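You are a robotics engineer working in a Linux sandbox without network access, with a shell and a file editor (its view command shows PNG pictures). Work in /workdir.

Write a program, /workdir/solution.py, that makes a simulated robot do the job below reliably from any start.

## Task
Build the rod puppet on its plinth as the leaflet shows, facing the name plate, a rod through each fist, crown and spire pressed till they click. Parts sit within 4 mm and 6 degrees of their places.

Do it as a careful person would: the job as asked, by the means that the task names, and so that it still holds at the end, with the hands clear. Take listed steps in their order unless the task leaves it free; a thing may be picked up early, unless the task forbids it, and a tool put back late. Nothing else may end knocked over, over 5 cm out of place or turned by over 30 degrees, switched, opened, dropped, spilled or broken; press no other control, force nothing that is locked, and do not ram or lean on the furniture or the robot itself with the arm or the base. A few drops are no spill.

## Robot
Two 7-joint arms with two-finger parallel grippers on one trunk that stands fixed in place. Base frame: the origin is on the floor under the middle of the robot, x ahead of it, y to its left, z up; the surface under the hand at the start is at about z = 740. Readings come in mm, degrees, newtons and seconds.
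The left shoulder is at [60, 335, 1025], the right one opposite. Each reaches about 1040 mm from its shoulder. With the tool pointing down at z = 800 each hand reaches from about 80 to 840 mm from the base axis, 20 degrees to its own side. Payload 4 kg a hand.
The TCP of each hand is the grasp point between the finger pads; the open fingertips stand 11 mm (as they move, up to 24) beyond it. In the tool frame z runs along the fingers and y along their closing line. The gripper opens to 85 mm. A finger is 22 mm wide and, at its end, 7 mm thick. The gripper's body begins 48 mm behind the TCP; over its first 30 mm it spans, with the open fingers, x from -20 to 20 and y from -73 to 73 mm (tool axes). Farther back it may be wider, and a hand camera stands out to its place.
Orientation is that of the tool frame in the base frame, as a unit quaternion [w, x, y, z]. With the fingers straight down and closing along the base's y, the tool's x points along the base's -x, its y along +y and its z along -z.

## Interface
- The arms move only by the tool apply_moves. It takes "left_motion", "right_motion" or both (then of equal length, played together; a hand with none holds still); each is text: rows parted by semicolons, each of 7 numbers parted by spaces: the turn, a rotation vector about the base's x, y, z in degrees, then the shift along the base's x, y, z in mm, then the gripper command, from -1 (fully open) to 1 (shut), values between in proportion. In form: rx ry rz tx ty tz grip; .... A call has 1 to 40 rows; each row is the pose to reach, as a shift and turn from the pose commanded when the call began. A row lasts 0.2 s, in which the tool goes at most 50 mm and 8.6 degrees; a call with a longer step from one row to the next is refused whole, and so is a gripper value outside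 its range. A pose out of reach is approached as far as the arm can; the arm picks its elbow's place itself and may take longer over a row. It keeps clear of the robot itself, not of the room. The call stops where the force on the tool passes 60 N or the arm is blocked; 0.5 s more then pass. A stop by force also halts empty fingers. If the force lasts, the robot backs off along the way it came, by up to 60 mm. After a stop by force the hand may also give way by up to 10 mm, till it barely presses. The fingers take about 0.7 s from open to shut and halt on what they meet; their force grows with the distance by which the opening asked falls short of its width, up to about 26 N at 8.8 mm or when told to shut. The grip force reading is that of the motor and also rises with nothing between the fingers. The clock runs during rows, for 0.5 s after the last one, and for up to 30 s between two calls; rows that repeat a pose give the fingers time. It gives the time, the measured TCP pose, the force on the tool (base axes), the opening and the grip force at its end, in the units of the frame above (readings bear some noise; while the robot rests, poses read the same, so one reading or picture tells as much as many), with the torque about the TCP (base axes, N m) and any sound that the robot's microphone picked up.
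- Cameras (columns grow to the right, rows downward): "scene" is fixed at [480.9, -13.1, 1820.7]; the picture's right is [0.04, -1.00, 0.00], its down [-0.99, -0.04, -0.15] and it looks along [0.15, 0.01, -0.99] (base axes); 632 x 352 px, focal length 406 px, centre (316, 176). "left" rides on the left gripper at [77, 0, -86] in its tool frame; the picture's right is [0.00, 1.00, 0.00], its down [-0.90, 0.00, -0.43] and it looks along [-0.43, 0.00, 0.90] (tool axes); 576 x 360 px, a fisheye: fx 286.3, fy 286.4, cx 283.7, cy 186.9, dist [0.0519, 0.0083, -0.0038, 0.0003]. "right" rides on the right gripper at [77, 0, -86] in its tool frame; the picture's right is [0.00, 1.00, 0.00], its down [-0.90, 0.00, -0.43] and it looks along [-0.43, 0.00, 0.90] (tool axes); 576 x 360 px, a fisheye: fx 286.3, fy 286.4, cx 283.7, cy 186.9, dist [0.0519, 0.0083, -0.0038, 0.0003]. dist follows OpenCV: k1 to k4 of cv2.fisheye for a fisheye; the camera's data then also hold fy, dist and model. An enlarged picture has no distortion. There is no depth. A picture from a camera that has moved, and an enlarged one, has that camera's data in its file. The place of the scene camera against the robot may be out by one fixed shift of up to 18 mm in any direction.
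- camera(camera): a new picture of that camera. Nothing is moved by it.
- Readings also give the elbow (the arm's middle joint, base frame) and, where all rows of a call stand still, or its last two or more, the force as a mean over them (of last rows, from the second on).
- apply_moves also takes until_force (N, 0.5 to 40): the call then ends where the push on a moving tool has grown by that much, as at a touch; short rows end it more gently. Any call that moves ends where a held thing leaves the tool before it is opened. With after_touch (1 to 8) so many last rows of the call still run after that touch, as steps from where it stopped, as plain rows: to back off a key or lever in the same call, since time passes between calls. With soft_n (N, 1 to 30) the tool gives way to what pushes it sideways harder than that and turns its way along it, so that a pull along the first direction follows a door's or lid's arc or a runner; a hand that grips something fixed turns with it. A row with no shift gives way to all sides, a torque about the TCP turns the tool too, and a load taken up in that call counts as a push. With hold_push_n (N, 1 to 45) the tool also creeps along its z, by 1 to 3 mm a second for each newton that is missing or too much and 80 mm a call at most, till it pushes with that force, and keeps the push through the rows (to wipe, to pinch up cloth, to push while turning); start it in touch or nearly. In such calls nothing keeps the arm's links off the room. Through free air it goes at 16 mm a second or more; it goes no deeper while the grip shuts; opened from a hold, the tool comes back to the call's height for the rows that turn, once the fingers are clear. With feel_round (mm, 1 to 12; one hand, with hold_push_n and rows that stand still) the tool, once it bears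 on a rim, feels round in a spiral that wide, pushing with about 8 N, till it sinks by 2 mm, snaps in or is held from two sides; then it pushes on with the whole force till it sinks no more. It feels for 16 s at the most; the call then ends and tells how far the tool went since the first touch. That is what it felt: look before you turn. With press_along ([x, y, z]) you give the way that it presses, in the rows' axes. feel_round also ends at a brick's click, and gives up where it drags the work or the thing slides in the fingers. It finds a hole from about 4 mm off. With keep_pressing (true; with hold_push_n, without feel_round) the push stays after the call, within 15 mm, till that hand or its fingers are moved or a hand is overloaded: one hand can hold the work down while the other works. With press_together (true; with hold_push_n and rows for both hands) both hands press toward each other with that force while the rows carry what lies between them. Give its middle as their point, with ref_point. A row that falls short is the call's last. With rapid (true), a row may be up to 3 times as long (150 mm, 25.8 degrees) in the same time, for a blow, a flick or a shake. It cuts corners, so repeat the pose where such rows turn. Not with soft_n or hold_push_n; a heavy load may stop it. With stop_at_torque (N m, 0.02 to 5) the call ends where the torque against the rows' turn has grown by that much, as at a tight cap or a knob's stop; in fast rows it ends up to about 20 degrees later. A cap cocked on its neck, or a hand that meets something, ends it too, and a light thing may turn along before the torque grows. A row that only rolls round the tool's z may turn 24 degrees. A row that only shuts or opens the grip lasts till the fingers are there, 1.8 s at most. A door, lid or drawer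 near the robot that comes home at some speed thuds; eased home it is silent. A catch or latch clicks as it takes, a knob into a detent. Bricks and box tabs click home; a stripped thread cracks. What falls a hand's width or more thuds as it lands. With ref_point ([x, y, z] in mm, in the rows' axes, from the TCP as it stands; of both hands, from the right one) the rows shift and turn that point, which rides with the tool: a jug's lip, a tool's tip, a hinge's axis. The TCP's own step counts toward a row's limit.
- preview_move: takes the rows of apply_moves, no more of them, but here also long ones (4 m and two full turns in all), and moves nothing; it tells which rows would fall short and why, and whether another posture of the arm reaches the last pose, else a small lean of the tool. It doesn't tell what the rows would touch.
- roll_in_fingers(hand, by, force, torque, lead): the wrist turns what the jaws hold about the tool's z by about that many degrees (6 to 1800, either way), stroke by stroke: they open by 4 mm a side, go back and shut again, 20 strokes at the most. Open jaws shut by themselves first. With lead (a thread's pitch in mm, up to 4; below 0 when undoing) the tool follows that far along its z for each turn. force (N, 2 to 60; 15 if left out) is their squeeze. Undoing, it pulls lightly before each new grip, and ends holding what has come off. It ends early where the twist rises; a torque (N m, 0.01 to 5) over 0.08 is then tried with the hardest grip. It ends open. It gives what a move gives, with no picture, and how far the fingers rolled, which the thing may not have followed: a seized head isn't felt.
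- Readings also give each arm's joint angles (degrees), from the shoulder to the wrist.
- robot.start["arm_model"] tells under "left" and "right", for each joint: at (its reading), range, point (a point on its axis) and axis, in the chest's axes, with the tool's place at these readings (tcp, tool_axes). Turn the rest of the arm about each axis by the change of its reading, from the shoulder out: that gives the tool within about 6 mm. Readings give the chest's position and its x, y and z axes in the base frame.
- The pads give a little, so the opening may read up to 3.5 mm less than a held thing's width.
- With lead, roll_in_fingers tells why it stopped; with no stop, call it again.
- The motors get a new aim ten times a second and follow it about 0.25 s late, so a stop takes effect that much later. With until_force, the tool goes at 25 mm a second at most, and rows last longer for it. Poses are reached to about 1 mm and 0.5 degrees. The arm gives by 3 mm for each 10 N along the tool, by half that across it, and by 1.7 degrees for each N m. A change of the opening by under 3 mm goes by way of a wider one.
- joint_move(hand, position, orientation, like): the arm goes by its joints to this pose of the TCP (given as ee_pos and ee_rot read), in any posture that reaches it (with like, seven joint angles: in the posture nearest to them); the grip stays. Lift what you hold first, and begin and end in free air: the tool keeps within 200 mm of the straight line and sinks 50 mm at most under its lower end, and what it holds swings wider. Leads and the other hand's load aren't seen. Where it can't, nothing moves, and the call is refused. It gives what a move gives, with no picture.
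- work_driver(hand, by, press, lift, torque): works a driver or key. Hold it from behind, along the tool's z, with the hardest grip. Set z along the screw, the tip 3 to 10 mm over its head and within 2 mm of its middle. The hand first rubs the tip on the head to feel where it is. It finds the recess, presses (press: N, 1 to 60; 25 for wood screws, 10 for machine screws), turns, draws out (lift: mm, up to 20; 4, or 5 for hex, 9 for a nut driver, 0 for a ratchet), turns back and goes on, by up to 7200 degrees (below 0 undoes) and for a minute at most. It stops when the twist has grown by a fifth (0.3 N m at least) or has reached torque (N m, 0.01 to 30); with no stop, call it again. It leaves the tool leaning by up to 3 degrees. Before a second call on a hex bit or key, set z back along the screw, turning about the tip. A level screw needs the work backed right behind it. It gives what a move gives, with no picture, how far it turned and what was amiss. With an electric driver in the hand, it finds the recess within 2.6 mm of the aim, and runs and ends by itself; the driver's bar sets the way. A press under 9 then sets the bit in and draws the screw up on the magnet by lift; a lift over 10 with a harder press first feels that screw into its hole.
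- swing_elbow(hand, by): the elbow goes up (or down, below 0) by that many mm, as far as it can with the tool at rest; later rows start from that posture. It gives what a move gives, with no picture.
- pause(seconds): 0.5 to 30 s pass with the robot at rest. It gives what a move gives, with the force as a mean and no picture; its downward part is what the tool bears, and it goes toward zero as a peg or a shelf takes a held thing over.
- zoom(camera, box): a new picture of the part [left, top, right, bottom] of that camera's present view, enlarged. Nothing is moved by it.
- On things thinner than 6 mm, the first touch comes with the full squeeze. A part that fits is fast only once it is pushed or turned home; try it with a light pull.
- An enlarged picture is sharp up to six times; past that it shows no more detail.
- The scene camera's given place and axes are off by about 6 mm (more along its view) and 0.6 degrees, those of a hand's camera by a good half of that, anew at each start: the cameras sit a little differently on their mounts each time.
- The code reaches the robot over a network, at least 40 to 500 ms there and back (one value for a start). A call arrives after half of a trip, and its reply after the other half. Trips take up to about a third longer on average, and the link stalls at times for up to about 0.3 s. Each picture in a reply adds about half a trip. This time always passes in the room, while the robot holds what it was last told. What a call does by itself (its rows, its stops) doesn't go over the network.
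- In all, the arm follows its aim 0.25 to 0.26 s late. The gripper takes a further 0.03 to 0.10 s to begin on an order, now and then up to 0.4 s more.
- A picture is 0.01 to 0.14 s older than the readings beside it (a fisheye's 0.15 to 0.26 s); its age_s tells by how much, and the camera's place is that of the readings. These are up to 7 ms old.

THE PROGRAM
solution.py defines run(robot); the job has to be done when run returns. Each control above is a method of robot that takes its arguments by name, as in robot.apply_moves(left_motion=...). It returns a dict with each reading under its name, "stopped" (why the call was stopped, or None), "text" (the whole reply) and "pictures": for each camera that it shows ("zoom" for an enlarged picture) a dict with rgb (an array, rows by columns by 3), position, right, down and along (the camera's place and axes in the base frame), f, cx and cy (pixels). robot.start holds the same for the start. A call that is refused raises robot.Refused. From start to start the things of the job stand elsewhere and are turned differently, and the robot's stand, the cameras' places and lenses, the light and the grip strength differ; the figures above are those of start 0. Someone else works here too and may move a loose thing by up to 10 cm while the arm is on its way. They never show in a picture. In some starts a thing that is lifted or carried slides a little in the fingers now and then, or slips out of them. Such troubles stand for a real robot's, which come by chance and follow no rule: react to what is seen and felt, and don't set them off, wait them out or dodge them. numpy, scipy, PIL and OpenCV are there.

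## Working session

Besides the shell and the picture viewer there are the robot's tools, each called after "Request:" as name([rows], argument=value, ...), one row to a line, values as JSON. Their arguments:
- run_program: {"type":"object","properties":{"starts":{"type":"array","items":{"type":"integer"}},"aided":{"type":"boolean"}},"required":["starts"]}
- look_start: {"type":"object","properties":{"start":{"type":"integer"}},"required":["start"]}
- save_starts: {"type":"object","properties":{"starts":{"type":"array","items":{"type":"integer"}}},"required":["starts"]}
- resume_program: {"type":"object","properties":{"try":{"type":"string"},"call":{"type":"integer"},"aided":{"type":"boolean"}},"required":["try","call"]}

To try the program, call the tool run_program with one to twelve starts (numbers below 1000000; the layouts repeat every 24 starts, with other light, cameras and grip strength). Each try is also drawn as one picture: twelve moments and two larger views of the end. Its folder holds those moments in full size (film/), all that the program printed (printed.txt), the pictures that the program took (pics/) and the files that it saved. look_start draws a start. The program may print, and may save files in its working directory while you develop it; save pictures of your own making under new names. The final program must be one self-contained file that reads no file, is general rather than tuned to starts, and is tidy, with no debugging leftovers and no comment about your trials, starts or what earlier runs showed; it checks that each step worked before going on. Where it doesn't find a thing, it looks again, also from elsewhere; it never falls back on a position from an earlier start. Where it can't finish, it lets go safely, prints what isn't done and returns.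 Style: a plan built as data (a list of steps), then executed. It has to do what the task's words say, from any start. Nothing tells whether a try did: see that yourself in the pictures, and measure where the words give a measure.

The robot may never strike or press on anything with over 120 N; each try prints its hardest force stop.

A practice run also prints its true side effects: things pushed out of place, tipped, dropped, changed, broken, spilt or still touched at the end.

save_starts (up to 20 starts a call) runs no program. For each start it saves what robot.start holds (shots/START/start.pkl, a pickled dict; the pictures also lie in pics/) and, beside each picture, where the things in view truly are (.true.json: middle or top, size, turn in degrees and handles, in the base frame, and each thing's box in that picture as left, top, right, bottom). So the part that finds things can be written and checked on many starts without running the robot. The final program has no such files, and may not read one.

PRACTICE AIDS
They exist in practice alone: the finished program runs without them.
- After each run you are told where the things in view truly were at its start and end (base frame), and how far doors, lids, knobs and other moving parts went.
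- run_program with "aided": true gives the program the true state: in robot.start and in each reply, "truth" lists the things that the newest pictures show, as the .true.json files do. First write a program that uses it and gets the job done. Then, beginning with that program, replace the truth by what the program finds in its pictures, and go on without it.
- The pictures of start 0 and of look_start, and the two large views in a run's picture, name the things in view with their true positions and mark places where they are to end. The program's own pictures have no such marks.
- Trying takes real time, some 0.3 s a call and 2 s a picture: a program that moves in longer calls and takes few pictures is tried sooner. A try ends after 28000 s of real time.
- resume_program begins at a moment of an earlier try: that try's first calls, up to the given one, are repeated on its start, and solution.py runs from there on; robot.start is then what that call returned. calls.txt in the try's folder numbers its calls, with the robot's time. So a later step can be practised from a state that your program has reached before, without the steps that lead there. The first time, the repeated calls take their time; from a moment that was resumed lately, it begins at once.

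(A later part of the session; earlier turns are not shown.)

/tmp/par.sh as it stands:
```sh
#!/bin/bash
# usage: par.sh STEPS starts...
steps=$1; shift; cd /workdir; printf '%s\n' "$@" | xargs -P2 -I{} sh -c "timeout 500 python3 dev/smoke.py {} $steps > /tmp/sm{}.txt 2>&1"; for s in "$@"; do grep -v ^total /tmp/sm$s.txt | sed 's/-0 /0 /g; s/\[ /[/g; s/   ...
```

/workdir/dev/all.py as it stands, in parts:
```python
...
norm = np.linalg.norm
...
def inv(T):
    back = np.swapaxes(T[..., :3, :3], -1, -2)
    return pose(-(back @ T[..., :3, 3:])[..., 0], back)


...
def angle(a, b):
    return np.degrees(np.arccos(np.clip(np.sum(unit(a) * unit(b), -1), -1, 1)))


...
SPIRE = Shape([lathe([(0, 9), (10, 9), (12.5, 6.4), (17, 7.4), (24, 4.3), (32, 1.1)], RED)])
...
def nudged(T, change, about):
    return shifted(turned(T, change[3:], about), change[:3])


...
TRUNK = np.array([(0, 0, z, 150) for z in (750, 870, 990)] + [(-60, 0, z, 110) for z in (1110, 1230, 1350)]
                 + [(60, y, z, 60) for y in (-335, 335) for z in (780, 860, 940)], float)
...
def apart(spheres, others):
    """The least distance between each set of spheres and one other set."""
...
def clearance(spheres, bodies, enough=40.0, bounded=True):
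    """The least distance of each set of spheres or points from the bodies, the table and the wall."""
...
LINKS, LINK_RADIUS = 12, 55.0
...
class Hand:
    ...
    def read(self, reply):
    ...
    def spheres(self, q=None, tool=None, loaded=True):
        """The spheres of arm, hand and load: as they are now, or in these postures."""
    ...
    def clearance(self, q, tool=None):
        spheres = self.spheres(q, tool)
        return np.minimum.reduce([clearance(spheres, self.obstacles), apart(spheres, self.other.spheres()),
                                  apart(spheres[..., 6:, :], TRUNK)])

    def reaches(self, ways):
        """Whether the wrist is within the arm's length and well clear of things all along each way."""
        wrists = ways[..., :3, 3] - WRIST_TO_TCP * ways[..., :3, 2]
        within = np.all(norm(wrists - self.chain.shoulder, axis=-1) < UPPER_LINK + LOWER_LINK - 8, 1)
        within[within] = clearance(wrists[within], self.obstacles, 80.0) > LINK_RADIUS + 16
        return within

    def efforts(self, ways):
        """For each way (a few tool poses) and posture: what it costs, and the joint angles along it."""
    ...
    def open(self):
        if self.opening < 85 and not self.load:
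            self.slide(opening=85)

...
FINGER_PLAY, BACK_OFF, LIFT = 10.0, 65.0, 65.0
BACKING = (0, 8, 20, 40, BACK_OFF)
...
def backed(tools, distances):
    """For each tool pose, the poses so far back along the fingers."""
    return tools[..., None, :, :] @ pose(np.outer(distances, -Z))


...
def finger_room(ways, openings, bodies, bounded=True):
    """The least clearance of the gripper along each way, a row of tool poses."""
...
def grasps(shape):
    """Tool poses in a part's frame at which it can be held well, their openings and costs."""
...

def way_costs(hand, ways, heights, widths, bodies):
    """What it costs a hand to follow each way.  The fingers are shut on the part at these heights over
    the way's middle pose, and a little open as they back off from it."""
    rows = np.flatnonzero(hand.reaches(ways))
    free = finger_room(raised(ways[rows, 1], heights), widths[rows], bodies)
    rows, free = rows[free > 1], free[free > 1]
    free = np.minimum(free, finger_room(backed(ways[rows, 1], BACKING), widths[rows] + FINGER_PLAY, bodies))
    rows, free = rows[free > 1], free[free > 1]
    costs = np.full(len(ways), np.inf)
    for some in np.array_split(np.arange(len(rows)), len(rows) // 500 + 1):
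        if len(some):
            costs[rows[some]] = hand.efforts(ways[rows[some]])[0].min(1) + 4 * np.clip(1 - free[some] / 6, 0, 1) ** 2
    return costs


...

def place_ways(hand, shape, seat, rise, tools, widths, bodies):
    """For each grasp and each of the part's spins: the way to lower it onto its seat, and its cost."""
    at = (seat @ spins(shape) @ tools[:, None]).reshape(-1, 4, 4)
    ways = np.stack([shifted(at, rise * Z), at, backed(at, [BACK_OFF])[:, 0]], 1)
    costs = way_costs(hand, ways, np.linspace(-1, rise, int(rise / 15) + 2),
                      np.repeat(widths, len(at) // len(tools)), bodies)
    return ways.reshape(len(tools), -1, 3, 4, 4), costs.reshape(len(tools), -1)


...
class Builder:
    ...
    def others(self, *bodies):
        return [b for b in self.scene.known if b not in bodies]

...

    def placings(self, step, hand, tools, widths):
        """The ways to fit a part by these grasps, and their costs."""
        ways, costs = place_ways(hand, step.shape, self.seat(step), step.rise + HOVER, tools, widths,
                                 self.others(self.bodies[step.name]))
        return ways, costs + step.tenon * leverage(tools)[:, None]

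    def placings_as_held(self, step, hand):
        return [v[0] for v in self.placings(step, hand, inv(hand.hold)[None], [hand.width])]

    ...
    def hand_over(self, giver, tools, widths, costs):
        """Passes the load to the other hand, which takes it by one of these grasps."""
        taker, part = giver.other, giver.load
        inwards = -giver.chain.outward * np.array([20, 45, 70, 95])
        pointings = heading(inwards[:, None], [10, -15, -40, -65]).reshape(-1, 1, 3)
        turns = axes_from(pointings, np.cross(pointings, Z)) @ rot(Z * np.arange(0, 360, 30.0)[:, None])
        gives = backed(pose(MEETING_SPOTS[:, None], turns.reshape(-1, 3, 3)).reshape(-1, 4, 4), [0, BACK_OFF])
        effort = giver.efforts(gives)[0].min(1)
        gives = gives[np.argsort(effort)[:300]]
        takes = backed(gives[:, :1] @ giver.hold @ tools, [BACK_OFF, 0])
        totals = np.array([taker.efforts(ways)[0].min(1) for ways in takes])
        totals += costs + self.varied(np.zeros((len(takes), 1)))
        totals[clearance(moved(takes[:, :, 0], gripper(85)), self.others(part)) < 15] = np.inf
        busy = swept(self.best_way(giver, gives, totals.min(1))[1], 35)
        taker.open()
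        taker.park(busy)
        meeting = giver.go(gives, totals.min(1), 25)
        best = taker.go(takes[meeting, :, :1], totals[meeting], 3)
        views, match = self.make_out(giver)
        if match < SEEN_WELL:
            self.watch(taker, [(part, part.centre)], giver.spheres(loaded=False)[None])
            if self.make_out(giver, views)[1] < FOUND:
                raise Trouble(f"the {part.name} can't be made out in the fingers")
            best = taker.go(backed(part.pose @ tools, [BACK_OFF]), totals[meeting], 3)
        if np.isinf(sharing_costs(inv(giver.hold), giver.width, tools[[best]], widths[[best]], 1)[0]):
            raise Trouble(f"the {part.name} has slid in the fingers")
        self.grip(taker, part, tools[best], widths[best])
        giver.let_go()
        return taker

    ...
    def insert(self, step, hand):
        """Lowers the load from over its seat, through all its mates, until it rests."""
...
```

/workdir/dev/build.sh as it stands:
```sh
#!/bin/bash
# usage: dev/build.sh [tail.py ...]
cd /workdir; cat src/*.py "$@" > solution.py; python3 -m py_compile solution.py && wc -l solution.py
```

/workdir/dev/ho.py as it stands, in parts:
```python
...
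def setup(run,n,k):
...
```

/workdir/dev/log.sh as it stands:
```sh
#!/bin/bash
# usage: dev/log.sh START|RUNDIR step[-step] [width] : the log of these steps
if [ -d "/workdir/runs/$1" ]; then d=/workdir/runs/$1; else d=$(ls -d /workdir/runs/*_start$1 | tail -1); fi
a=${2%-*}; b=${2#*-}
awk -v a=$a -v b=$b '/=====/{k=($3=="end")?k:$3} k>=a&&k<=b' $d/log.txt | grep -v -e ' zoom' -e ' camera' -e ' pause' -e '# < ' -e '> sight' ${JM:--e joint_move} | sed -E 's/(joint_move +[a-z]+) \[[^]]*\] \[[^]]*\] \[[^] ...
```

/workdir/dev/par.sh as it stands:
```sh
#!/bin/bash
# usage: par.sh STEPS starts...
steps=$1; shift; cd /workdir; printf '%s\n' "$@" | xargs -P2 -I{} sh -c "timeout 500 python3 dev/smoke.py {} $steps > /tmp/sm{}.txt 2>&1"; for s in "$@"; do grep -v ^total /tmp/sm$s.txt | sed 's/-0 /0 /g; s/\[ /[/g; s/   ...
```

```bash
cd /workdir && python3 - <<'E'
import sys;sys.path.insert(0,'dev');from ed import *
sub(H,'''        within[within] = clearance(wrists[within], self.obstacles, 80.0) > LINK_RADIUS + 16
''','''        trunk = (norm(wrists[within, :, None] - TRUNK[:, :3], axis=-1) - TRUNK[:, 3]).min((1, 2))
        within[within] = np.minimum(clearance(wrists[within], self.obstacles, 80.0) - 16, trunk - 7) > LINK_RADIUS
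''')
sub(W,'''        totals = np.array([taker.efforts(ways)[0].min(1) for ways in takes])
''','''        totals = np.array([np.where(taker.reaches(ways), taker.efforts(ways)[0].min(1), np.inf) for ways in takes])
''')
E
python3 dev/ho.py 031_start223 38 7 2>&1 | tail -20; python3 dev/ho.py 031_start217 34 6 2>&1 | tail -20
cat > dev/t58.py <<'E'
from ho import *
b,step,h=setup('031_start217',88,14)
for T in (h.hold,):
    ways,c=b.placings_as_held(step,h);print(c.round(1));print(h.reaches(ways)*1);e,q=h.efforts(ways);print(e.min(1).round(1))
    for i in np.flatnonzero(np.isfinite(c)):
        for k in np.flatnonzero(np.isfinite(e[i]))[::2]:
            sp=h.spheres(q[i,k],ways[i]);print(i,k,e[i,k].round(1),q[i,k,0].round(),clearance(sp[0,LINKS:],h.obstacles).round(),clearance(sp[:,:LINKS],h.obstacles).round(),apart(sp[:,6:],TRUNK).round())
tools,widths,own=grasps(SPIRE)
for x in b.hands:
    ways,c=b.placings(step,x,tools,widths)
    for el in (0,15,30,45,60,75,90):
        r=abs(angle(tools[:,:3,2],Z)-90-el)<3
        print(x.side,el,r.sum(),c[r].min(initial=99).round(1),np.isfinite(c[r]).sum(1).max(initial=0))
E
python3 dev/t58.py
```

```text
grip left [ 49.   0. -37.] [-1.   0.  -0.3] [[-0.4, -0.7, -0.6], [551.4, -84.3, 971.6]]
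3.4565024375915527
grip left [ 44.   0. -43.] [-0.  0.  1.] [[-0.1, -0.7, -0.8], [477.7, -75.7, 1029.7]]
grip right [31.  0. 14.] [-0.9  0.  -0.5] [[0.5, 0.8, 0.3], [536.7, 96.7, 945.7]]
6.783411979675293
[inf inf inf inf inf inf inf inf 2.4 2.3 2.5 3.  3.2 3.  3.  2.9 2.7 inf inf inf inf inf inf inf]
[0 0 0 0 0 0 0 0 1 1 1 1 1 1 1 1 1 1 0 0 0 0 0 0]
[inf inf inf inf inf inf inf inf 0.1 0.  0.1 0.5 0.5 0.2 0.3 0.2 0.1 inf inf inf inf inf inf inf]
8 1 2.7 [  21.   60.   56.   40. -106.  106.   94.] 30.0 [40. 40. 40.] [350. 339. 368.]
8 3 0.9 [ 17.  56.  35.  40. -87.  99.  95.] 30.0 [40. 40. 40.] [367. 359. 385.]
8 5 0.3 [ 10.  53.  12.  40. -69.  91.  94.] 30.0 [40. 40. 40.] [387. 382. 396.]
8 7 0.1 [  3.  53. -12.  40. -51.  84.  90.] 30.0 [40. 40. 40.] [398. 392. 396.]
8 9 0.1 [ -4.  56. -35.  40. -31.  79.  84.] 30.0 [40. 40. 40.] [396. 390. 394.]
8 11 0.3 [ -9.  60. -56.  40. -11.  76.  76.] 30.0 [40. 40. 40.] [392. 385. 390.]
8 13 0.7 [-11.  65. -77.  40.   9.  76.  68.] 30.0 [40. 40. 40.] [387. 379. 384.]
8 15 1.2 [-12.  71. -96.  40.  29.  79.  61.] 30.0 [40. 40. 40.] [381. 372. 378.]
8 18 2.3 [  21.   60.   56.   40.   74. -106.  -86.] 30.0 [40. 40. 40.] [350. 339. 368.]
8 20 1.0 [ 17.  56.  35.  40.  93. -99. -85.] 30.0 [40. 40. 40.] [367. 359. 385.]
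8 22 0.8 [ 10.  53.  12.  40. 111. -91. -86.] 30.0 [40. 40. 40.] [387. 382. 396.]
8 24 1.2 [  3.  53. -12.  40. 129. -84. -90.] 30.0 [40. 40. 40.] [398. 392. 396.]
8 26 2.1 [ -4.  56. -35.  40. 149. -79. -96.] 30.0 [40. 40. 40.] [396. 390. 394.]
8 28 5.4 [  -9.   60.  -56.   40.  169.  -76. -104.] 30.0 [40. 40. 40.] [392. 385. 390.]
8 32 3.5 [ -12.   71.  -96.   40. -151.  -79. -119.] 30.0 [40. 40. 40.] [381. 372. 378.]
9 0 2.7 [  36.   57.   73.   65. -113.  103.   96.] 30.0 [40. 40. 40.] [293. 282. 305.]
9 2 1.0 [ 30.  49.  52.  65. -96.  91.  99.] 30.0 [40. 40. 40.] [317. 310. 330.]
9 4 0.4 [ 21.  43.  28.  65. -80.  79.  99.] 30.0 [40. 40. 40.] [332. 340. 345.]
9 6 0.1 [  7.  41.   0.  65. -63.  68.  95.] 30.0 [40. 40. 40.] [363. 371. 375.]
9 8 0.0 [ -6.  43. -28.  65. -44.  58.  87.] 30.0 [40. 40. 40.] [391. 385. 387.]
9 10 0.1 [-15.  49. -52.  65. -20.  51.  74.] 30.0 [40. 40. 40.] [386. 379. 382.]
9 12 0.4 [-21.  57. -73.  65.   6.  50.  59.] 30.0 [40. 40. 40.] [379. 372. 374.]
9 14 0.9 [-22.  66. -92.  65.  31.  54.  44.] 30.0 [40. 40. 40.] [371. 362. 365.]
9 16 1.5 [ -20.   75. -109.   65.   52.   62.   33.] 30.0 [40. 40. 40.] [362. 352. 355.]
9 18 1.2 [ 33.  53.  63.  65.  76. -97. -82.] 30.0 [40. 40. 40.] [304. 295. 316.]
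9 20 0.7 [ 26.  45.  41.  65.  92. -85. -80.] 30.0 [40. 40. 40.] [323. 326. 335.]
9 22 0.7 [ 14.  41.  14.  65. 108. -73. -82.] 30.0 [40. 40. 40.] [346. 354. 358.]
9 24 1.0 [  1.  41. -14.  65. 126. -62. -88.] 30.0 [40. 40. 40.] [382. 386. 389.]
9 26 1.9 [-11.  45. -41.  65. 148. -54. -99.] 30.0 [40. 40. 40.] [389. 382. 385.]
9 30 4.7 [ -22.   61.  -83.   65. -162.  -51. -129.] 30.0 [40. 40. 40.] [375. 367. 370.]
9 32 2.7 [ -21.   70. -101.   65. -138.  -57. -142.] 30.0 [40. 40. 40.] [366. 357. 360.]
10 0 1.8 [  47.   53.   79.   81. -112.   92.   94.] 30.0 [40. 40. 40.] [245. 235. 250.]
10 2 1.0 [ 42.  43.  59.  81. -98.  78.  98.] 30.0 [40. 40. 40.] [246. 255. 249.]
10 4 0.5 [ 30.  35.  33.  81. -85.  63.  99.] 30.0 [40. 40. 40.] [269. 278. 270.]
10 6 0.2 [ 11.  32.   0.  81. -69.  49.  95.] 30.0 [40. 40. 40.] [311. 321. 314.]
10 8 0.2 [ -8.  35. -33.  81. -47.  36.  83.] 30.0 [40. 40. 40.] [364. 375. 370.]
10 10 0.8 [-20.  43. -59.  81. -13.  29.  59.] 30.0 [40. 40. 40.] [378. 371. 372.]
10 12 1.0 [-26.  53. -79.  81.  27.  30.  29.] 30.0 [40. 40. 40.] [370. 362. 363.]
10 14 1.0 [-26.  64. -96.  81.  56.  40.  10.] 30.0 [40. 40. 40.] [360. 351. 352.]
10 16 1.6 [ -23.   75. -112.   81.   75.   54.    2.] 30.0 [40. 40. 40.] [349. 339. 340.]
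10 18 1.0 [ 46.  48.  70.  81.  75. -85. -83.] 30.0 [40. 40. 40.] [245. 250. 248.]
10 20 0.7 [ 37.  39.  47.  81.  88. -70. -81.] 30.0 [40. 40. 40.] [254. 263. 256.]
10 22 0.6 [ 21.  33.  17.  81. 102. -56. -83.] 30.0 [40. 40. 40.] [288. 297. 290.]
10 24 0.8 [  1.  33. -17.  81. 121. -42. -90.] 30.0 [40. 40. 40.] [336. 347. 341.]
10 26 2.2 [ -15.   39.  -47.   81.  148.  -31. -107.] 30.0 [40. 40. 40.] [382. 375. 376.]
10 29 3.7 [ -26.   53.  -79.   81. -153.  -30. -151.] 30.0 [40. 40. 40.] [370. 362. 363.]
11 1 1.5 [  58.   45.   75.   91. -106.   69.   91.] 30.0 [40. 40. 40.] [174. 185. 163.]
11 3 0.9 [ 50.  34.  53.  91. -96.  53.  95.] 30.0 [40. 40. 40.] [191. 200. 180.]
11 5 0.5 [ 31.  27.  20.  91. -84.  37.  95.] 30.0 [40. 40. 40.] [235. 245. 228.]
11 7 1.2 [  4.  27. -20.  91. -64.  21.  86.] 30.0 [40. 40. 40.] [295. 305. 293.]
11 9 3.2 [-16.  34. -53.  91.  -6.  11.  37.] 30.0 [40. 40. 40.] [360. 370. 363.]
11 11 1.9 [-24.  45. -75.  91.  61.  20. -19.] 30.0 [40. 40. 40.] [369. 361. 358.]
11 13 1.1 [-26.  57. -92.  91.  82.  35. -30.] 30.0 [40. 40. 40.] [358. 350. 349.]
11 15 1.6 [ -23.   69. -107.   91.   95.   51.  -31.] 30.0 [40. 40. 40.] [346. 337. 336.]
11 18 1.0 [ 58.  45.  75.  91.  74. -69. -89.] 30.0 [40. 40. 40.] [174. 185. 163.]
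11 20 0.6 [ 50.  34.  53.  91.  84. -53. -85.] 30.0 [40. 40. 40.] [191. 200. 180.]
11 22 0.5 [ 31.  27.  20.  91.  96. -37. -85.] 30.0 [40. 40. 40.] [235. 245. 228.]
11 24 1.6 [  4.  27. -20.  91. 116. -21. -94.] 30.0 [40. 40. 40.] [295. 305. 293.]
11 28 2.9 [ -24.   45.  -75.   91. -119.  -20.  161.] 30.0 [40. 40. 40.] [369. 361. 358.]
11 30 1.1 [-26.  57. -92.  91. -98. -35. 150.] 30.0 [40. 40. 40.] [358. 350. 349.]
11 32 1.4 [ -23.   69. -107.   91.  -85.  -51.  149.] 30.0 [40. 40. 40.] [346. 337. 336.]
12 2 1.2 [  68.   37.   69.   97. -101.   42.   84.] 30.0 [40. 40. 40.] [119. 129.  92.]
12 4 1.4 [ 54.  27.  41.  97. -94.  25.  88.] 30.0 [40. 40. 40.] [162. 169. 142.]
12 6 3.4 [ 26.  22.   0.  97. -80.   8.  85.] 30.0 [40. 40. 40.] [225. 233. 214.]
12 9 1.9 [-11.  32. -57.  97.  90.  18. -70.] 30.0 [40. 40. 40.] [328. 318. 304.]
12 11 0.9 [-19.  43. -78.  97.  98.  35. -67.] 30.0 [40. 40. 40.] [340. 318. 304.]
12 13 1.3 [-20.  56. -95.  97. 105.  51. -62.] 30.0 [40. 40. 40.] [340. 318. 304.]
12 15 1.9 [ -17.   68. -109.   97.  113.   67.  -55.] 30.0 [40. 40. 40.] [340. 318. 304.]
12 19 0.8 [ 68.  37.  69.  97.  79. -42. -96.] 30.0 [40. 40. 40.] [119. 129.  92.]
12 21 1.0 [ 54.  27.  41.  97.  86. -25. -92.] 30.0 [40. 40. 40.] [162. 169. 142.]
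12 23 3.0 [ 26.  22.   0.  97. 100.  -8. -95.] 30.0 [40. 40. 40.] [225. 233. 214.]
12 26 1.5 [-11.  32. -57.  97. -90. -18. 110.] 30.0 [40. 40. 40.] [328. 318. 304.]
12 28 0.5 [-19.  43. -78.  97. -82. -35. 113.] 30.0 [40. 40. 40.] [340. 318. 304.]
12 30 0.7 [-20.  56. -95.  97. -75. -51. 118.] 30.0 [40. 40. 40.] [340. 318. 304.]
12 32 1.2 [ -17.   68. -109.   97.  -67.  -67.  125.] 30.0 [40. 40. 40.] [340. 318. 304.]
13 2 2.1 [ 77.  38.  68.  96. -88.  21.  59.] 30.0 [40. 40. 40.] [77. 85. 39.]
13 6 2.3 [ 35.  23.   0.  96.  81.  13. -88.] 30.0 [40. 40. 40.] [194. 200. 178.]
13 8 0.8 [  8.  27. -41.  96.  94.  30. -91.] 30.0 [40. 40. 40.] [267. 274. 248.]
13 10 0.7 [ -6.  38. -68.  96. 102.  47. -87.] 30.0 [40. 40. 40.] [299. 275. 251.]
13 12 1.1 [-10.  50. -87.  96. 110.  63. -81.] 30.0 [40. 40. 40.] [299. 275. 251.]
13 14 1.8 [  -9.   62. -102.   96.  118.   78.  -74.] 30.0 [40. 40. 40.] [299. 275. 251.]
13 16 2.7 [  -4.   74. -116.   96.  128.   92.  -65.] 30.0 [40. 40. 40.] [299. 275. 251.]
13 20 2.6 [  72.   32.   56.   96.  100.  -13. -124.] 30.0 [40. 40. 40.] [ 98. 104.  66.]
13 24 1.1 [ 20.  24. -22.  96. -91. -22.  89.] 30.0 [40. 40. 40.] [231. 237. 218.]
13 26 0.2 [ -1.  32. -56.  96. -82. -39.  91.] 30.0 [40. 40. 40.] [294. 275. 251.]
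13 28 0.4 [ -9.  44. -78.  96. -74. -55.  96.] 30.0 [40. 40. 40.] [299. 275. 251.]
13 30 0.7 [-10.  56. -94.  96. -66. -71. 102.] 30.0 [40. 40. 40.] [299. 275. 251.]
13 32 1.2 [  -7.   68. -109.   96.  -57.  -85.  110.] 30.0 [40. 40. 40.] [299. 275. 251.]
14 3 2.6 [ 75.  35.  51.  89.  20.  16. -54.] 30.0 [40. 40. 40.] [78. 83. 39.]
14 5 0.9 [ 56.  28.  19.  89.  63.  27. -88.] 30.0 [40. 40. 40.] [137. 141. 110.]
14 7 0.3 [ 31.  28. -19.  89.  82.  42. -96.] 30.0 [40. 40. 40.] [206. 212. 186.]
14 9 0.5 [ 12.  35. -51.  89.  95.  58. -96.] 30.0 [40. 40. 40.] [268. 255. 226.]
14 11 0.8 [  4.  45. -74.  89. 106.  73. -93.] 30.0 [40. 40. 40.] [280. 255. 226.]
14 13 1.5 [  2.  57. -91.  89. 117.  88. -87.] 30.0 [40. 40. 40.] [280. 255. 226.]
14 15 3.5 [   4.   69. -107.   89.  130.  101.  -78.] 30.0 [40. 40. 40.] [280. 255. 226.]
14 21 2.5 [  67.   31.   37.   89. -133.  -20.  104.] 30.0 [40. 40. 40.] [106. 109.  73.]
14 23 0.6 [  44.   27.    0.   89. -106.  -34.   87.] 30.0 [40. 40. 40.] [172. 176. 148.]
14 25 0.3 [ 20.  31. -37.  89. -91. -50.  83.] 30.0 [40. 40. 40.] [241. 248. 215.]
14 27 0.3 [  7.  40. -64.  89. -80. -66.  85.] 30.0 [40. 40. 40.] [280. 255. 226.]
14 29 0.5 [  2.  51. -83.  89. -69. -81.  89.] 30.0 [40. 40. 40.] [280. 255. 226.]
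14 31 1.2 [  3.  63. -99.  89. -57. -95.  97.] 30.0 [40. 40. 40.] [280. 255. 226.]
15 4 0.3 [ 67.  37.  31.  77.  46.  42. -85.] 30.0 [40. 40. 40.] [104. 109.  66.]
15 6 0.2 [ 49.  34.   0.  77.  67.  53. -95.] 30.0 [40. 40. 40.] [161. 166. 131.]
15 8 0.2 [ 32.  37. -31.  77.  84.  67. -99.] 30.0 [40. 40. 40.] [223. 230. 198.]
15 10 0.5 [ 20.  44. -57.  77.  98.  81. -99.] 30.0 [40. 40. 40.] [276. 258. 235.]
15 12 1.1 [ 15.  54. -78.  77. 112.  95. -95.] 30.0 [40. 40. 40.] [281. 261. 236.]
15 21 1.5 [  67.   37.   31.   77. -134.  -42.   95.] 30.0 [40. 40. 40.] [104. 109.  66.]
15 23 0.7 [  49.   34.    0.   77. -113.  -53.   85.] 30.0 [40. 40. 40.] [161. 166. 131.]
15 25 0.3 [ 32.  37. -31.  77. -96. -67.  81.] 30.0 [40. 40. 40.] [223. 230. 198.]
15 27 0.3 [ 20.  44. -57.  77. -82. -81.  81.] 30.0 [40. 40. 40.] [276. 258. 235.]
15 29 0.6 [ 15.  54. -78.  77. -68. -95.  85.] 30.0 [40. 40. 40.] [281. 261. 236.]
16 5 0.2 [ 58.  44.  13.  59.  53.  68. -92.] 30.0 [40. 40. 40.] [150. 155. 116.]
16 7 0.1 [ 46.  44. -13.  59.  71.  78. -97.] 30.0 [40. 40. 40.] [195. 203. 166.]
16 9 0.3 [ 35.  48. -39.  59.  88.  89. -99.] 30.0 [40. 40. 40.] [243. 252. 219.]
16 11 1.1 [ 29.  54. -62.  59. 104. 100. -98.] 30.0 [40. 40. 40.] [272. 264. 246.]
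16 22 1.2 [  58.   44.   13.   59. -127.  -68.   88.] 30.0 [40. 40. 40.] [150. 155. 116.]
16 24 0.6 [  46.   44.  -13.   59. -109.  -78.   83.] 30.0 [40. 40. 40.] [195. 203. 166.]
16 26 0.3 [ 35.  48. -39.  59. -92. -89.  81.] 30.0 [40. 40. 40.] [243. 252. 219.]
16 28 0.8 [  29.   54.  -62.   59.  -76. -100.   82.] 30.0 [40. 40. 40.] [272. 264. 246.]
left 0 92 0.3 9
left 15 92 0.3 10
left 30 92 0.0 9
left 45 88 0.0 9
left 60 84 0.0 7
left 75 92 99.0 0
left 90 42 99.0 0
right 0 92 0.3 9
right 15 92 0.3 9
right 30 92 0.0 10
right 45 88 0.0 10
right 60 84 0.0 8
right 75 92 1.7 4
right 90 42 99.0 0
```

```bash
cd /workdir && python3 - <<'E'
import sys;sys.path.insert(0,'dev');from ed import *
sub(G,'''def way_costs(hand, ways, heights, widths, bodies):
    """What it costs a hand to follow each way. The fingers are shut on the part at these heights over
    the way's middle pose, and a little open as they back off from it."""'''.replace('way. The','way.  The'),
'''def way_costs(hand, ways, heights, widths, bodies, least=1):
    """What it costs a hand to follow each way.  The fingers are shut on the part at these heights over
    the way's middle pose, and a little open as they back off from it; they need the least room given."""''',
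'''    rows, free = rows[free > 1], free[free > 1]
    free = np.minimum(free, finger_room(backed(ways[rows, 1], BACKING), widths[rows] + FINGER_PLAY, bodies))
    rows, free = rows[free > 1], free[free > 1]
''','''    rows, free = rows[free > least], free[free > least]
    free = np.minimum(free, finger_room(backed(ways[rows, 1], BACKING), widths[rows] + FINGER_PLAY, bodies))
    rows, free = rows[free > least], free[free > least]
''','def place_ways(hand, shape, seat, rise, tools, widths, bodies):','def place_ways(hand, shape, seat, rise, tools, widths, bodies, least):',
'''                      np.repeat(widths, len(at) // len(tools)), bodies)''','''                      np.repeat(widths, len(at) // len(tools)), bodies, least)''')
sub(W,'''    def placings(self, step, hand, tools, widths):
        """The ways to fit a part by these grasps, and their costs."""''','''    def placings(self, step, hand, tools, widths, least=1):
        """The ways to fit a part by these grasps with the least room given, and their costs."""''',
'''                                 self.others(self.bodies[step.name]))
        return ways, costs + step.tenon''','''                                 self.others(self.bodies[step.name]), least)
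        return ways, costs + step.tenon''','inv(hand.hold)[None], [hand.width])]','inv(hand.hold)[None], [hand.width], 0)]')
E
cat > dev/t58.py <<'E'
from ho import *
b,step,h=setup('031_start217',88,14);rng=np.random.default_rng(0);T=h.hold;n=np.zeros(2)
for k in range(40):
    h.hold=nudged(T,rng.normal(size=6)*.5,T[:3,3]);n+=[np.isfinite(b.placings(step,h,inv(h.hold)[None],[18.3],l)[1]).any() for l in (1,0)]
print(n)
b,step,h=setup('031_start217',int(re.findall(r'look (\d+): crown',open('runs/031_start217/log.txt').read())[0]),13);T=h.hold;n=np.zeros(2)
for k in range(40):
    h.hold=nudged(T,rng.normal(size=6)*.5,T[:3,3]);n+=[np.isfinite(b.placings(step,h,inv(h.hold)[None],[h.width],l)[1]).any() for l in (1,0)]
print(n)
E
python3 dev/t58.py; for s in 226 228 230 217 223 232 234; do dev/log.sh 031_start$s 13-14 250 | grep -E "^(grasp|> (enter|press|adjust))|heard" | sed -E 's/world z.*//; s/^[0-9]+ [0-9]+s mv//' | cut -c1-150 | tr '\n' ';'; echo; done
```

```text
[30. 40.]
[40. 40.]
grasp at [-3 1 24] z=[0.78 -0.37 -0.5 ] y=[-0.42 -0.91 0 ] w=41.7; ;> enter crown left head;> press crown left;grasp at [8 10 23] z=[-0.55 -0.67 -0.5 ] y=[-0.77 0.64 -0 ] w=18.0; ;> enter spire left crown;> press spire left; L 21r 0.1 -0.1 0 0 -0.2 -17.6 1 12 -> [704.9,-67.2,1056.6] [-0.1,-0.1,11.3] 17.6 {'heard': 'snap'};
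grasp at [0 3 24] z=[-0.08 -0.86 -0.5 ] y=[-1 0.09 0 ] w=41.7; ;> enter crown left head;> press crown left; L 22r 0.1 -0.1 0 0.1 -0.2 -18.4 1 12 -> [711.2,-124,1030.1] [-1.5,0.3,11.9] 41.3 {'heard': 'snap'};grasp at [-10 -8 23] z=[0.68 0.54 -0.5 ] y=[0.62 -0.78 -0 ] w=18.0; ;> enter spire right crown;> press spire right;
grasp at [2 -3 24] z=[-0.39 0.78 -0.5 ] y=[0.9 0.44 -0 ] w=41.7; ;> enter crown left head;> press crown left;grasp at [12 -4 23] z=[-0.82 0.28 -0.5 ] y=[0.33 0.95 -0 ] w=18.0; ;> enter spire left crown;> press spire left;
grasp at [0 3 25] z=[-0.04 -0.71 -0.71] y=[1 -0.06 -0 ] w=42.0; ;> enter crown left head;> press crown left;grasp at [7 10 23] z=[-0.51 -0.7 -0.5 ] y=[-0.81 0.59 -0 ] w=18.0; ;grasp at [7 11 23] z=[-0.45 -0.74 -0.5 ] y=[-0.85 0.52 -0 ] w=18.0; ;> enter spire left crown;> press spire left;
grasp at [-2 3 24] z=[0.43 -0.75 -0.5 ] y=[-0.87 -0.5 0 ] w=41.7; ;> enter crown left head;> press crown left;grasp at [-3 2 28] z=[0.44 -0.23 -0.87] y=[0.46 0.89 0 ] w=18.0; ;> enter spire right crown;> press spire right;
grasp at [-3 2 24] z=[0.69 -0.52 -0.5 ] y=[-0.6 -0.8 0 ] w=41.7; ;> enter crown left head;> press crown left; L 22r 0.1 0.2 0 -0.3 -0.1 -18.5 1 12 -> [711.9,-125.7,1030] [-0.7,0.2,9.1] 41.2 {'heard': 'snap'};grasp at [11 5 23] z=[-0.79 -0.36 -0.5 ] y=[-0.42 0.91 0 ] w=18.0; ;> enter spire left crown;> press spire left;
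grasp at [0 3 24] z=[-0.07 -0.86 -0.5 ] y=[-1 0.08 0 ] w=41.7; ;> enter crown left head;> press crown left;grasp at [5 -11 23] z=[-0.37 0.78 -0.5 ] y=[0.91 0.42 0 ] w=18.0; ;> enter spire left crown;> press spire left;
```

```bash
cd /workdir && grep -c snap runs/031*/log.txt; grep -h -o "'heard': '[^']*'" runs/031*/log.txt | sort | uniq -c; dev/build.sh dev/tail.py; dev/par.sh 0,1,2,3,4,5,6,7,8,9,10,11,12,13,14 21 13 2>&1 | cut -c1-100 | awk '{print $1,$2,$3,$4,$5,$6,$7,$8,gsub(/\|/,"")}' | tr '\n' ';'
```

```text
runs/031_start217/log.txt:2
runs/031_start223/log.txt:2
runs/031_start226/log.txt:2
runs/031_start228/log.txt:2
runs/031_start230/log.txt:2
runs/031_start232/log.txt:2
runs/031_start234/log.txt:2
     14 'heard': 'snap'
2953 solution.py
21 centre rod cpu 11 sim 57 l 0;21 skirt cpu 7 sim 59 l at[1 0;21 belt cpu 2 sim 48 l at[9 0;21 torso cpu 1 sim 43 l at[0 0;21 wing cpu 7 sim 90 l at[-43 1;21 collar cpu 2 sim 73 l at[3 0;21 left upper arm cpu 8 sim 50 0;21 right upper arm cpu 7 sim 61 0;21 left forearm cpu 3 sim 60 l 0;21 right forearm cpu 2 sim 59 l 0;21 left hand rod cpu 10 sim 58 0;21 right hand rod cpu 5 sim 69 0;21 head cpu 2 sim 57 l at[0 0;21 crown cpu 9 sim 53 r at[-3 0;21 spire cpu 5 sim 50 l at[6 0;13 centre rod cpu 12 sim 59 l 0;13 skirt cpu 7 sim 54 l at[-1 0;13 belt cpu 2 sim 46 l at[-7 0;13 torso cpu 1 sim 46 l at[0 0;13 wing cpu 18 sim 172 l at[19 1;13 collar cpu 3 sim 57 r at[0 0;13 left upper arm cpu 18 sim 64 0;13 right upper arm cpu 5 sim 112 1;13 left forearm cpu 1 sim 57 l 0;13 right forearm cpu 1 sim 60 r 0;13 left hand rod cpu 12 sim 63 0;13 right hand rod cpu 13 sim 89 0;13 head cpu 2 sim 48 l at[0 0;13 crown cpu 8 sim 45 r at[-1 0;13 spire cpu 3 sim 43 l at[-2 0;
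```

Request:
run_program(starts=[237,238,216,220,229,231,235], aided=true)

```text
start 237: the program ran to its end; ended at 1558 s after 939 calls; force stops 0; side effects: none; picture: runs/032_start237/film.png
truly, at the start (base frame, mm): puppet plinth middle [702.0, -53.0, 755.0], turned -99.0 degrees; centre rod middle [857.0, 151.0, 872.0], turned -69.0 degrees; carved skirt middle [583.0, 145.0, 787.0], turned -149.0 degrees; carved belt middle [589.0, 287.0, 747.0], turned -135.0 degrees; painted torso middle [740.0, 261.0, 790.0], turned -69.0 degrees; gilt back wing middle [803.0, 291.0, 799.0], turned -69.0 degrees; gilt collar middle [691.0, 387.0, 746.0], turned 179.0 degrees; white-faced head middle [765.0, 158.0, 793.0], turned -69.0 degrees; upper arm middle [641.0, -454.0, 767.0], turned -5.0 degrees; forearm middle [693.0, -274.0, 776.0], turned -119.0 degrees; hand rod middle [772.0, -319.0, 860.0], turned -119.0 degrees; upper arm middle [617.0, -398.0, 795.0], turned -119.0 degrees; forearm middle [663.0, -327.0, 776.0], turned -119.0 degrees; hand rod middle [740.0, -375.0, 860.0], turned -119.0 degrees; gilt crown middle [505.0, -28.0, 760.0], turned 116.0 degrees; crown spire middle [487.0, -188.0, 756.0], turned 14.0 degrees
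truly, at the end (base frame, mm): puppet plinth middle [702.0, -53.0, 755.0], turned -99.0 degrees; centre rod middle [716.0, -55.0, 857.0], turned -66.0 degrees; carved skirt middle [716.0, -55.0, 817.0], turned 166.0 degrees; carved belt middle [716.0, -56.0, 872.0], turned -147.0 degrees; painted torso middle [726.0, -57.0, 909.0], turned -99.0 degrees; gilt back wing middle [745.0, -60.0, 958.0], turned -98.0 degrees; gilt collar middle [716.0, -55.0, 944.0], turned -120.0 degrees; white-faced head middle [712.0, -55.0, 983.0], turned -100.0 degrees; upper arm middle [724.0, -6.0, 915.0], turned 81.0 degrees; forearm middle [677.0, -121.0, 897.0], turned -99.0 degrees; hand rod middle [655.0, -119.0, 848.0], turned -100.0 degrees; upper arm middle [708.0, -105.0, 915.0], turned -99.0 degrees; forearm middle [699.0, 19.0, 898.0], turned -99.0 degrees; hand rod middle [678.0, 24.0, 848.0], turned -116.0 degrees; gilt crown middle [716.0, -56.0, 1025.0], turned 63.0 degrees; crown spire middle [716.0, -56.0, 1052.0], turned -45.0 degrees
The puppet is built.

start 238: the program ran to its end; ended at 1653 s after 980 calls; force stops 0; side effects: none; picture: runs/032_start238/film.png
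truly, at the start (base frame, mm): puppet plinth middle [702.0, -124.0, 755.0], turned -99.0 degrees; centre rod middle [771.0, 48.0, 872.0], turned -120.0 degrees; carved skirt middle [547.0, 83.0, 787.0], turned -90.0 degrees; carved belt middle [603.0, 172.0, 747.0], turned -143.0 degrees; painted torso middle [784.0, 208.0, 790.0], turned -120.0 degrees; gilt back wing middle [846.0, 178.0, 799.0], turned -120.0 degrees; gilt collar middle [658.0, 241.0, 746.0], turned -61.0 degrees; white-faced head middle [718.0, 125.0, 793.0], turned -120.0 degrees; upper arm middle [708.0, -487.0, 760.0], turned -134.0 degrees; forearm middle [673.0, -321.0, 776.0], turned -125.0 degrees; hand rod middle [747.0, -373.0, 860.0], turned -125.0 degrees; upper arm middle [585.0, -436.0, 795.0], turned -125.0 degrees; forearm middle [638.0, -370.0, 776.0], turned -125.0 degrees; hand rod middle [710.0, -426.0, 860.0], turned -125.0 degrees; gilt crown middle [489.0, -321.0, 760.0], turned 176.0 degrees; crown spire middle [557.0, -250.0, 756.0], turned 140.0 degrees
truly, at the end (base frame, mm): puppet plinth middle [702.0, -124.0, 755.0], turned -99.0 degrees; centre rod middle [715.0, -126.0, 857.0], turned -147.0 degrees; carved skirt middle [715.0, -126.0, 817.0], turned -135.0 degrees; carved belt middle [715.0, -126.0, 872.0], turned 164.0 degrees; painted torso middle [726.0, -127.0, 909.0], turned -99.0 degrees; gilt back wing middle [745.0, -130.0, 958.0], turned -100.0 degrees; gilt collar middle [715.0, -126.0, 944.0], turned -162.0 degrees; white-faced head middle [711.0, -125.0, 983.0], turned -97.0 degrees; upper arm middle [724.0, -77.0, 915.0], turned 81.0 degrees; forearm middle [677.0, -191.0, 898.0], turned -99.0 degrees; hand rod middle [655.0, -187.0, 849.0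], turned -85.0 degrees; upper arm middle [708.0, -175.0, 915.0], turned -99.0 degrees; forearm middle [699.0, -52.0, 898.0], turned -99.0 degrees; hand rod middle [678.0, -47.0, 848.0], turned -100.0 degrees; gilt crown middle [715.0, -125.0, 1025.0], turned -89.0 degrees; crown spire middle [715.0, -125.0, 1052.0], turned -162.0 degrees
right upper arm: the right upper arm isn't where it was
The puppet is built.

start 216: the program ran to its end; ended at 1792 s after 969 calls; force stops 0; side effects: none; picture: runs/032_start216/film.png
truly, at the start (base frame, mm): puppet plinth middle [740.0, -94.0, 755.0], turned -99.0 degrees; centre rod middle [861.0, 64.0, 872.0], turned -102.0 degrees; carved skirt middle [606.0, 44.0, 787.0], turned 106.0 degrees; carved belt middle [757.0, 372.0, 747.0], turned 163.0 degrees; painted torso middle [825.0, 220.0, 790.0], turned -102.0 degrees; gilt back wing middle [894.0, 210.0, 799.0], turned -102.0 degrees; gilt collar middle [539.0, -61.0, 746.0], turned -123.0 degrees; white-faced head middle [788.0, 121.0, 793.0], turned -102.0 degrees; upper arm middle [680.0, -445.0, 795.0], turned -79.0 degrees; forearm middle [578.0, -318.0, 776.0], turned -79.0 degrees; hand rod middle [668.0, -300.0, 860.0], turned -79.0 degrees; upper arm middle [614.0, -481.0, 768.0], turned 160.0 degrees; forearm middle [590.0, -377.0, 776.0], turned -78.0 degrees; hand rod middle [680.0, -364.0, 860.0], turned -79.0 degrees; gilt crown middle [521.0, -162.0, 760.0], turned 137.0 degrees; crown spire middle [597.0, -156.0, 756.0], turned 161.0 degrees
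truly, at the end (base frame, mm): puppet plinth middle [740.0, -94.0, 755.0], turned -99.0 degrees; centre rod middle [754.0, -96.0, 857.0], turned -101.0 degrees; carved skirt middle [754.0, -95.0, 817.0], turned 45.0 degrees; carved belt middle [754.0, -96.0, 872.0], turned 177.0 degrees; painted torso middle [765.0, -98.0, 909.0], turned -100.0 degrees; gilt back wing middle [783.0, -101.0, 958.0], turned -99.0 degrees; gilt collar middle [754.0, -96.0, 944.0], turned -12.0 degrees; white-faced head middle [750.0, -96.0, 983.0], turned -100.0 degrees; upper arm middle [746.0, -145.0, 915.0], turned -100.0 degrees; forearm middle [739.0, -21.0, 897.0], turned -100.0 degrees; hand rod middle [693.0, -159.0, 848.0], turned -69.0 degrees; upper arm middle [763.0, -47.0, 915.0], turned 80.0 degrees; forearm middle [714.0, -160.0, 898.0], turned -100.0 degrees; hand rod middle [716.0, -17.0, 848.0], turned -24.0 degrees; gilt crown middle [754.0, -96.0, 1025.0], turned 94.0 degrees; crown spire middle [754.0, -96.0, 1052.0], turned 145.0 degrees
The puppet is built.

start 220: the program ran to its end; ended at 1789 s after 985 calls; force stops 0; side effects: none; picture: runs/032_start220/film.png
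truly, at the start (base frame, mm): puppet plinth middle [650.0, -17.0, 755.0], turned -138.0 degrees; centre rod middle [831.0, 107.0, 872.0], turned -96.0 degrees; carved skirt middle [534.0, 62.0, 787.0], turned -155.0 degrees; carved belt middle [558.0, 170.0, 747.0], turned 142.0 degrees; painted torso middle [778.0, 259.0, 790.0], turned -96.0 degrees; gilt back wing middle [847.0, 256.0, 799.0], turned -96.0 degrees; gilt collar middle [665.0, 366.0, 746.0], turned -168.0 degrees; white-faced head middle [752.0, 156.0, 793.0], turned -96.0 degrees; upper arm middle [733.0, -413.0, 795.0], turned -101.0 degrees; forearm middle [687.0, -256.0, 776.0], turned -101.0 degrees; hand rod middle [777.0, -274.0, 860.0], turned -101.0 degrees; upper arm middle [618.0, -390.0, 768.0], turned 81.0 degrees; forearm middle [676.0, -315.0, 776.0], turned -101.0 degrees; hand rod middle [764.0, -338.0, 860.0], turned -101.0 degrees; gilt crown middle [586.0, -167.0, 760.0], turned -150.0 degrees; crown spire middle [478.0, -168.0, 756.0], turned -175.0 degrees
truly, at the end (base frame, mm): puppet plinth middle [650.0, -17.0, 755.0], turned -138.0 degrees; centre rod middle [659.0, -27.0, 857.0], turned -104.0 degrees; carved skirt middle [659.0, -27.0, 817.0], turned 174.0 degrees; carved belt middle [659.0, -27.0, 872.0], turned 93.0 degrees; painted torso middle [666.0, -35.0, 909.0], turned -138.0 degrees; gilt back wing middle [679.0, -49.0, 958.0], turned -137.0 degrees; gilt collar middle [659.0, -27.0, 944.0], turned 72.0 degrees; white-faced head middle [656.0, -23.0, 983.0], turned -138.0 degrees; upper arm middle [622.0, -61.0, 915.0], turned -138.0 degrees; forearm middle [588.0, -54.0, 897.0], turned -138.0 degrees; hand rod middle [573.0, -40.0, 848.0], turned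 -93.0 degrees; upper arm middle [696.0, 6.0, 915.0], turned 42.0 degrees; forearm middle [692.0, 41.0, 897.0], turned -138.0 degrees; hand rod middle [679.0, 59.0, 848.0], turned -62.0 degrees; gilt crown middle [659.0, -26.0, 1025.0], turned -148.0 degrees; crown spire middle [659.0, -26.0, 1052.0], turned -47.0 degrees
The puppet is built.

start 229: the program ran to its end; ended at 1778 s after 1038 calls; force stops 0; side effects: none; picture: runs/032_start229/film.png
truly, at the start (base frame, mm): puppet plinth middle [714.0, -76.0, 755.0], turned -118.0 degrees; centre rod middle [782.0, 136.0, 872.0], turned -124.0 degrees; carved skirt middle [596.0, 35.0, 787.0], turned 46.0 degrees; carved belt middle [641.0, 331.0, 747.0], turned 29.0 degrees; painted torso middle [805.0, 295.0, 790.0], turned -124.0 degrees; gilt back wing middle [866.0, 261.0, 799.0], turned -124.0 degrees; gilt collar middle [587.0, 147.0, 746.0], turned -7.0 degrees; white-faced head middle [735.0, 216.0, 793.0], turned -124.0 degrees; upper arm middle [712.0, -380.0, 795.0], turned -96.0 degrees; forearm middle [652.0, -228.0, 776.0], turned -96.0 degrees; hand rod middle [743.0, -237.0, 860.0], turned -96.0 degrees; upper arm middle [574.0, -339.0, 760.0], turned 89.0 degrees; forearm middle [646.0, -288.0, 776.0], turned -96.0 degrees; hand rod middle [737.0, -302.0, 860.0], turned -96.0 degrees; gilt crown middle [500.0, -134.0, 760.0], turned 48.0 degrees; crown spire middle [444.0, -285.0, 756.0], turned -45.0 degrees
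truly, at the end (base frame, mm): puppet plinth middle [714.0, -76.0, 755.0], turned -118.0 degrees; centre rod middle [727.0, -82.0, 857.0], turned -149.0 degrees; carved skirt middle [727.0, -82.0, 817.0], turned -3.0 degrees; carved belt middle [727.0, -82.0, 872.0], turned -4.0 degrees; painted torso middle [736.0, -87.0, 909.0], turned -117.0 degrees; gilt back wing middle [753.0, -96.0, 958.0], turned -117.0 degrees; gilt collar middle [727.0, -82.0, 944.0], turned -113.0 degrees; white-faced head middle [723.0, -80.0, 983.0], turned -114.0 degrees; upper arm middle [704.0, -126.0, 915.0], turned -117.0 degrees; forearm middle [669.0, -132.0, 898.0], turned -117.0 degrees; hand rod middle [716.0, 4.0, 848.0], turned -73.0 degrees; upper arm middle [750.0, -38.0, 915.0], turned 63.0 degrees; forearm middle [734.0, -6.0, 897.0], turned -117.0 degrees; hand rod middle [649.0, -123.0, 848.0], turned -72.0 degrees; gilt crown middle [726.0, -82.0, 1025.0], turned 21.0 degrees; crown spire middle [726.0, -82.0, 1052.0], turned 5.0 degrees
The puppet is built.

start 231: the program ran to its end; ended at 2145 s after 1101 calls; force stops 0; side effects: none; picture: runs/032_start231/film.png
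truly, at the start (base frame, mm): puppet plinth middle [568.0, -139.0, 755.0], turned -48.0 degrees; centre rod middle [817.0, 23.0, 872.0], turned -100.0 degrees; carved skirt middle [542.0, 78.0, 787.0], turned 55.0 degrees; carved belt middle [584.0, 197.0, 747.0], turned -100.0 degrees; painted torso middle [775.0, 178.0, 790.0], turned -100.0 degrees; gilt back wing middle [844.0, 171.0, 799.0], turned -100.0 degrees; gilt collar middle [733.0, 310.0, 746.0], turned 130.0 degrees; white-faced head middle [742.0, 77.0, 793.0], turned -100.0 degrees; upper arm middle [682.0, -478.0, 768.0], turned -21.0 degrees; forearm middle [657.0, -315.0, 776.0], turned -98.0 degrees; hand rod middle [747.0, -328.0, 860.0], turned -98.0 degrees; upper arm middle [589.0, -487.0, 767.0], turned 23.0 degrees; forearm middle [649.0, -375.0, 776.0], turned -98.0 degrees; hand rod middle [738.0, -393.0, 860.0], turned -98.0 degrees; gilt crown middle [532.0, -278.0, 760.0], turned -77.0 degrees; crown spire middle [488.0, -224.0, 756.0], turned 17.0 degrees
truly, at the end (base frame, mm): puppet plinth middle [568.0, -139.0, 755.0], turned -48.0 degrees; centre rod middle [579.0, -129.0, 857.0], turned -94.0 degrees; carved skirt middle [578.0, -128.0, 817.0], turned 21.0 degrees; carved belt middle [579.0, -129.0, 872.0], turned -171.0 degrees; painted torso middle [586.0, -121.0, 909.0], turned -47.0 degrees; gilt back wing middle [600.0, -108.0, 958.0], turned -48.0 degrees; gilt collar middle [578.0, -129.0, 944.0], turned 171.0 degrees; white-faced head middle [576.0, -131.0, 983.0], turned -49.0 degrees; upper arm middle [545.0, -92.0, 915.0], turned 133.0 degrees; forearm middle [606.0, -199.0, 897.0], turned -47.0 degrees; hand rod middle [494.0, -110.0, 849.0], turned -123.0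 degrees; upper arm middle [613.0, -165.0, 915.0], turned -47.0 degrees; forearm middle [510.0, -96.0, 897.0], turned -47.0 degrees; hand rod middle [589.0, -214.0, 849.0], turned -93.0 degrees; gilt crown middle [579.0, -129.0, 1025.0], turned -41.0 degrees; crown spire middle [579.0, -129.0, 1052.0], turned -43.0 degrees
belt: the fingers didn't close on the belt
The puppet is built.

start 235: the program ran to its end; ended at 1569 s after 942 calls; force stops 0; side effects: none; picture: runs/032_start235/film.png
truly, at the start (base frame, mm): puppet plinth middle [702.0, -53.0, 755.0], turned -99.0 degrees; centre rod middle [845.0, 162.0, 872.0], turned -91.0 degrees; carved skirt middle [633.0, 137.0, 787.0], turned 9.0 degrees; carved belt middle [541.0, 40.0, 747.0], turned 7.0 degrees; painted torso middle [778.0, 308.0, 790.0], turned -91.0 degrees; gilt back wing middle [847.0, 312.0, 799.0], turned -91.0 degrees; gilt collar middle [563.0, 250.0, 746.0], turned 111.0 degrees; white-faced head middle [761.0, 204.0, 793.0], turned -91.0 degrees; upper arm middle [685.0, -370.0, 768.0], turned -78.0 degrees; forearm middle [641.0, -209.0, 776.0], turned -102.0 degrees; hand rod middle [730.0, -227.0, 860.0], turned -102.0 degrees; upper arm middle [594.0, -335.0, 768.0], turned -132.0 degrees; forearm middle [629.0, -268.0, 776.0], turned -102.0 degrees; hand rod middle [717.0, -291.0, 860.0], turned -102.0 degrees; gilt crown middle [521.0, -113.0, 760.0], turned -65.0 degrees; crown spire middle [494.0, -226.0, 756.0], turned -171.0 degrees
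truly, at the end (base frame, mm): puppet plinth middle [702.0, -53.0, 755.0], turned -99.0 degrees; centre rod middle [715.0, -56.0, 857.0], turned -105.0 degrees; carved skirt middle [715.0, -56.0, 817.0], turned -22.0 degrees; carved belt middle [715.0, -56.0, 872.0], turned 58.0 degrees; painted torso middle [725.0, -58.0, 909.0], turned -98.0 degrees; gilt back wing middle [744.0, -60.0, 958.0], turned -98.0 degrees; gilt collar middle [714.0, -57.0, 944.0], turned 0.0 degrees; white-faced head middle [710.0, -56.0, 983.0], turned -98.0 degrees; upper arm middle [722.0, -7.0, 915.0], turned 82.0 degrees; forearm middle [677.0, -123.0, 898.0], turned -98.0 degrees; hand rod middle [677.0, 23.0, 849.0], turned -69.0 degrees; upper arm middle [708.0, -106.0, 915.0], turned -98.0 degrees; forearm middle [696.0, 18.0, 897.0], turned -98.0 degrees; hand rod middle [656.0, -120.0, 848.0], turned -54.0 degrees; gilt crown middle [714.0, -57.0, 1025.0], turned -135.0 degrees; crown spire middle [714.0, -57.0, 1052.0], turned 126.0 degrees
The puppet is built.
```

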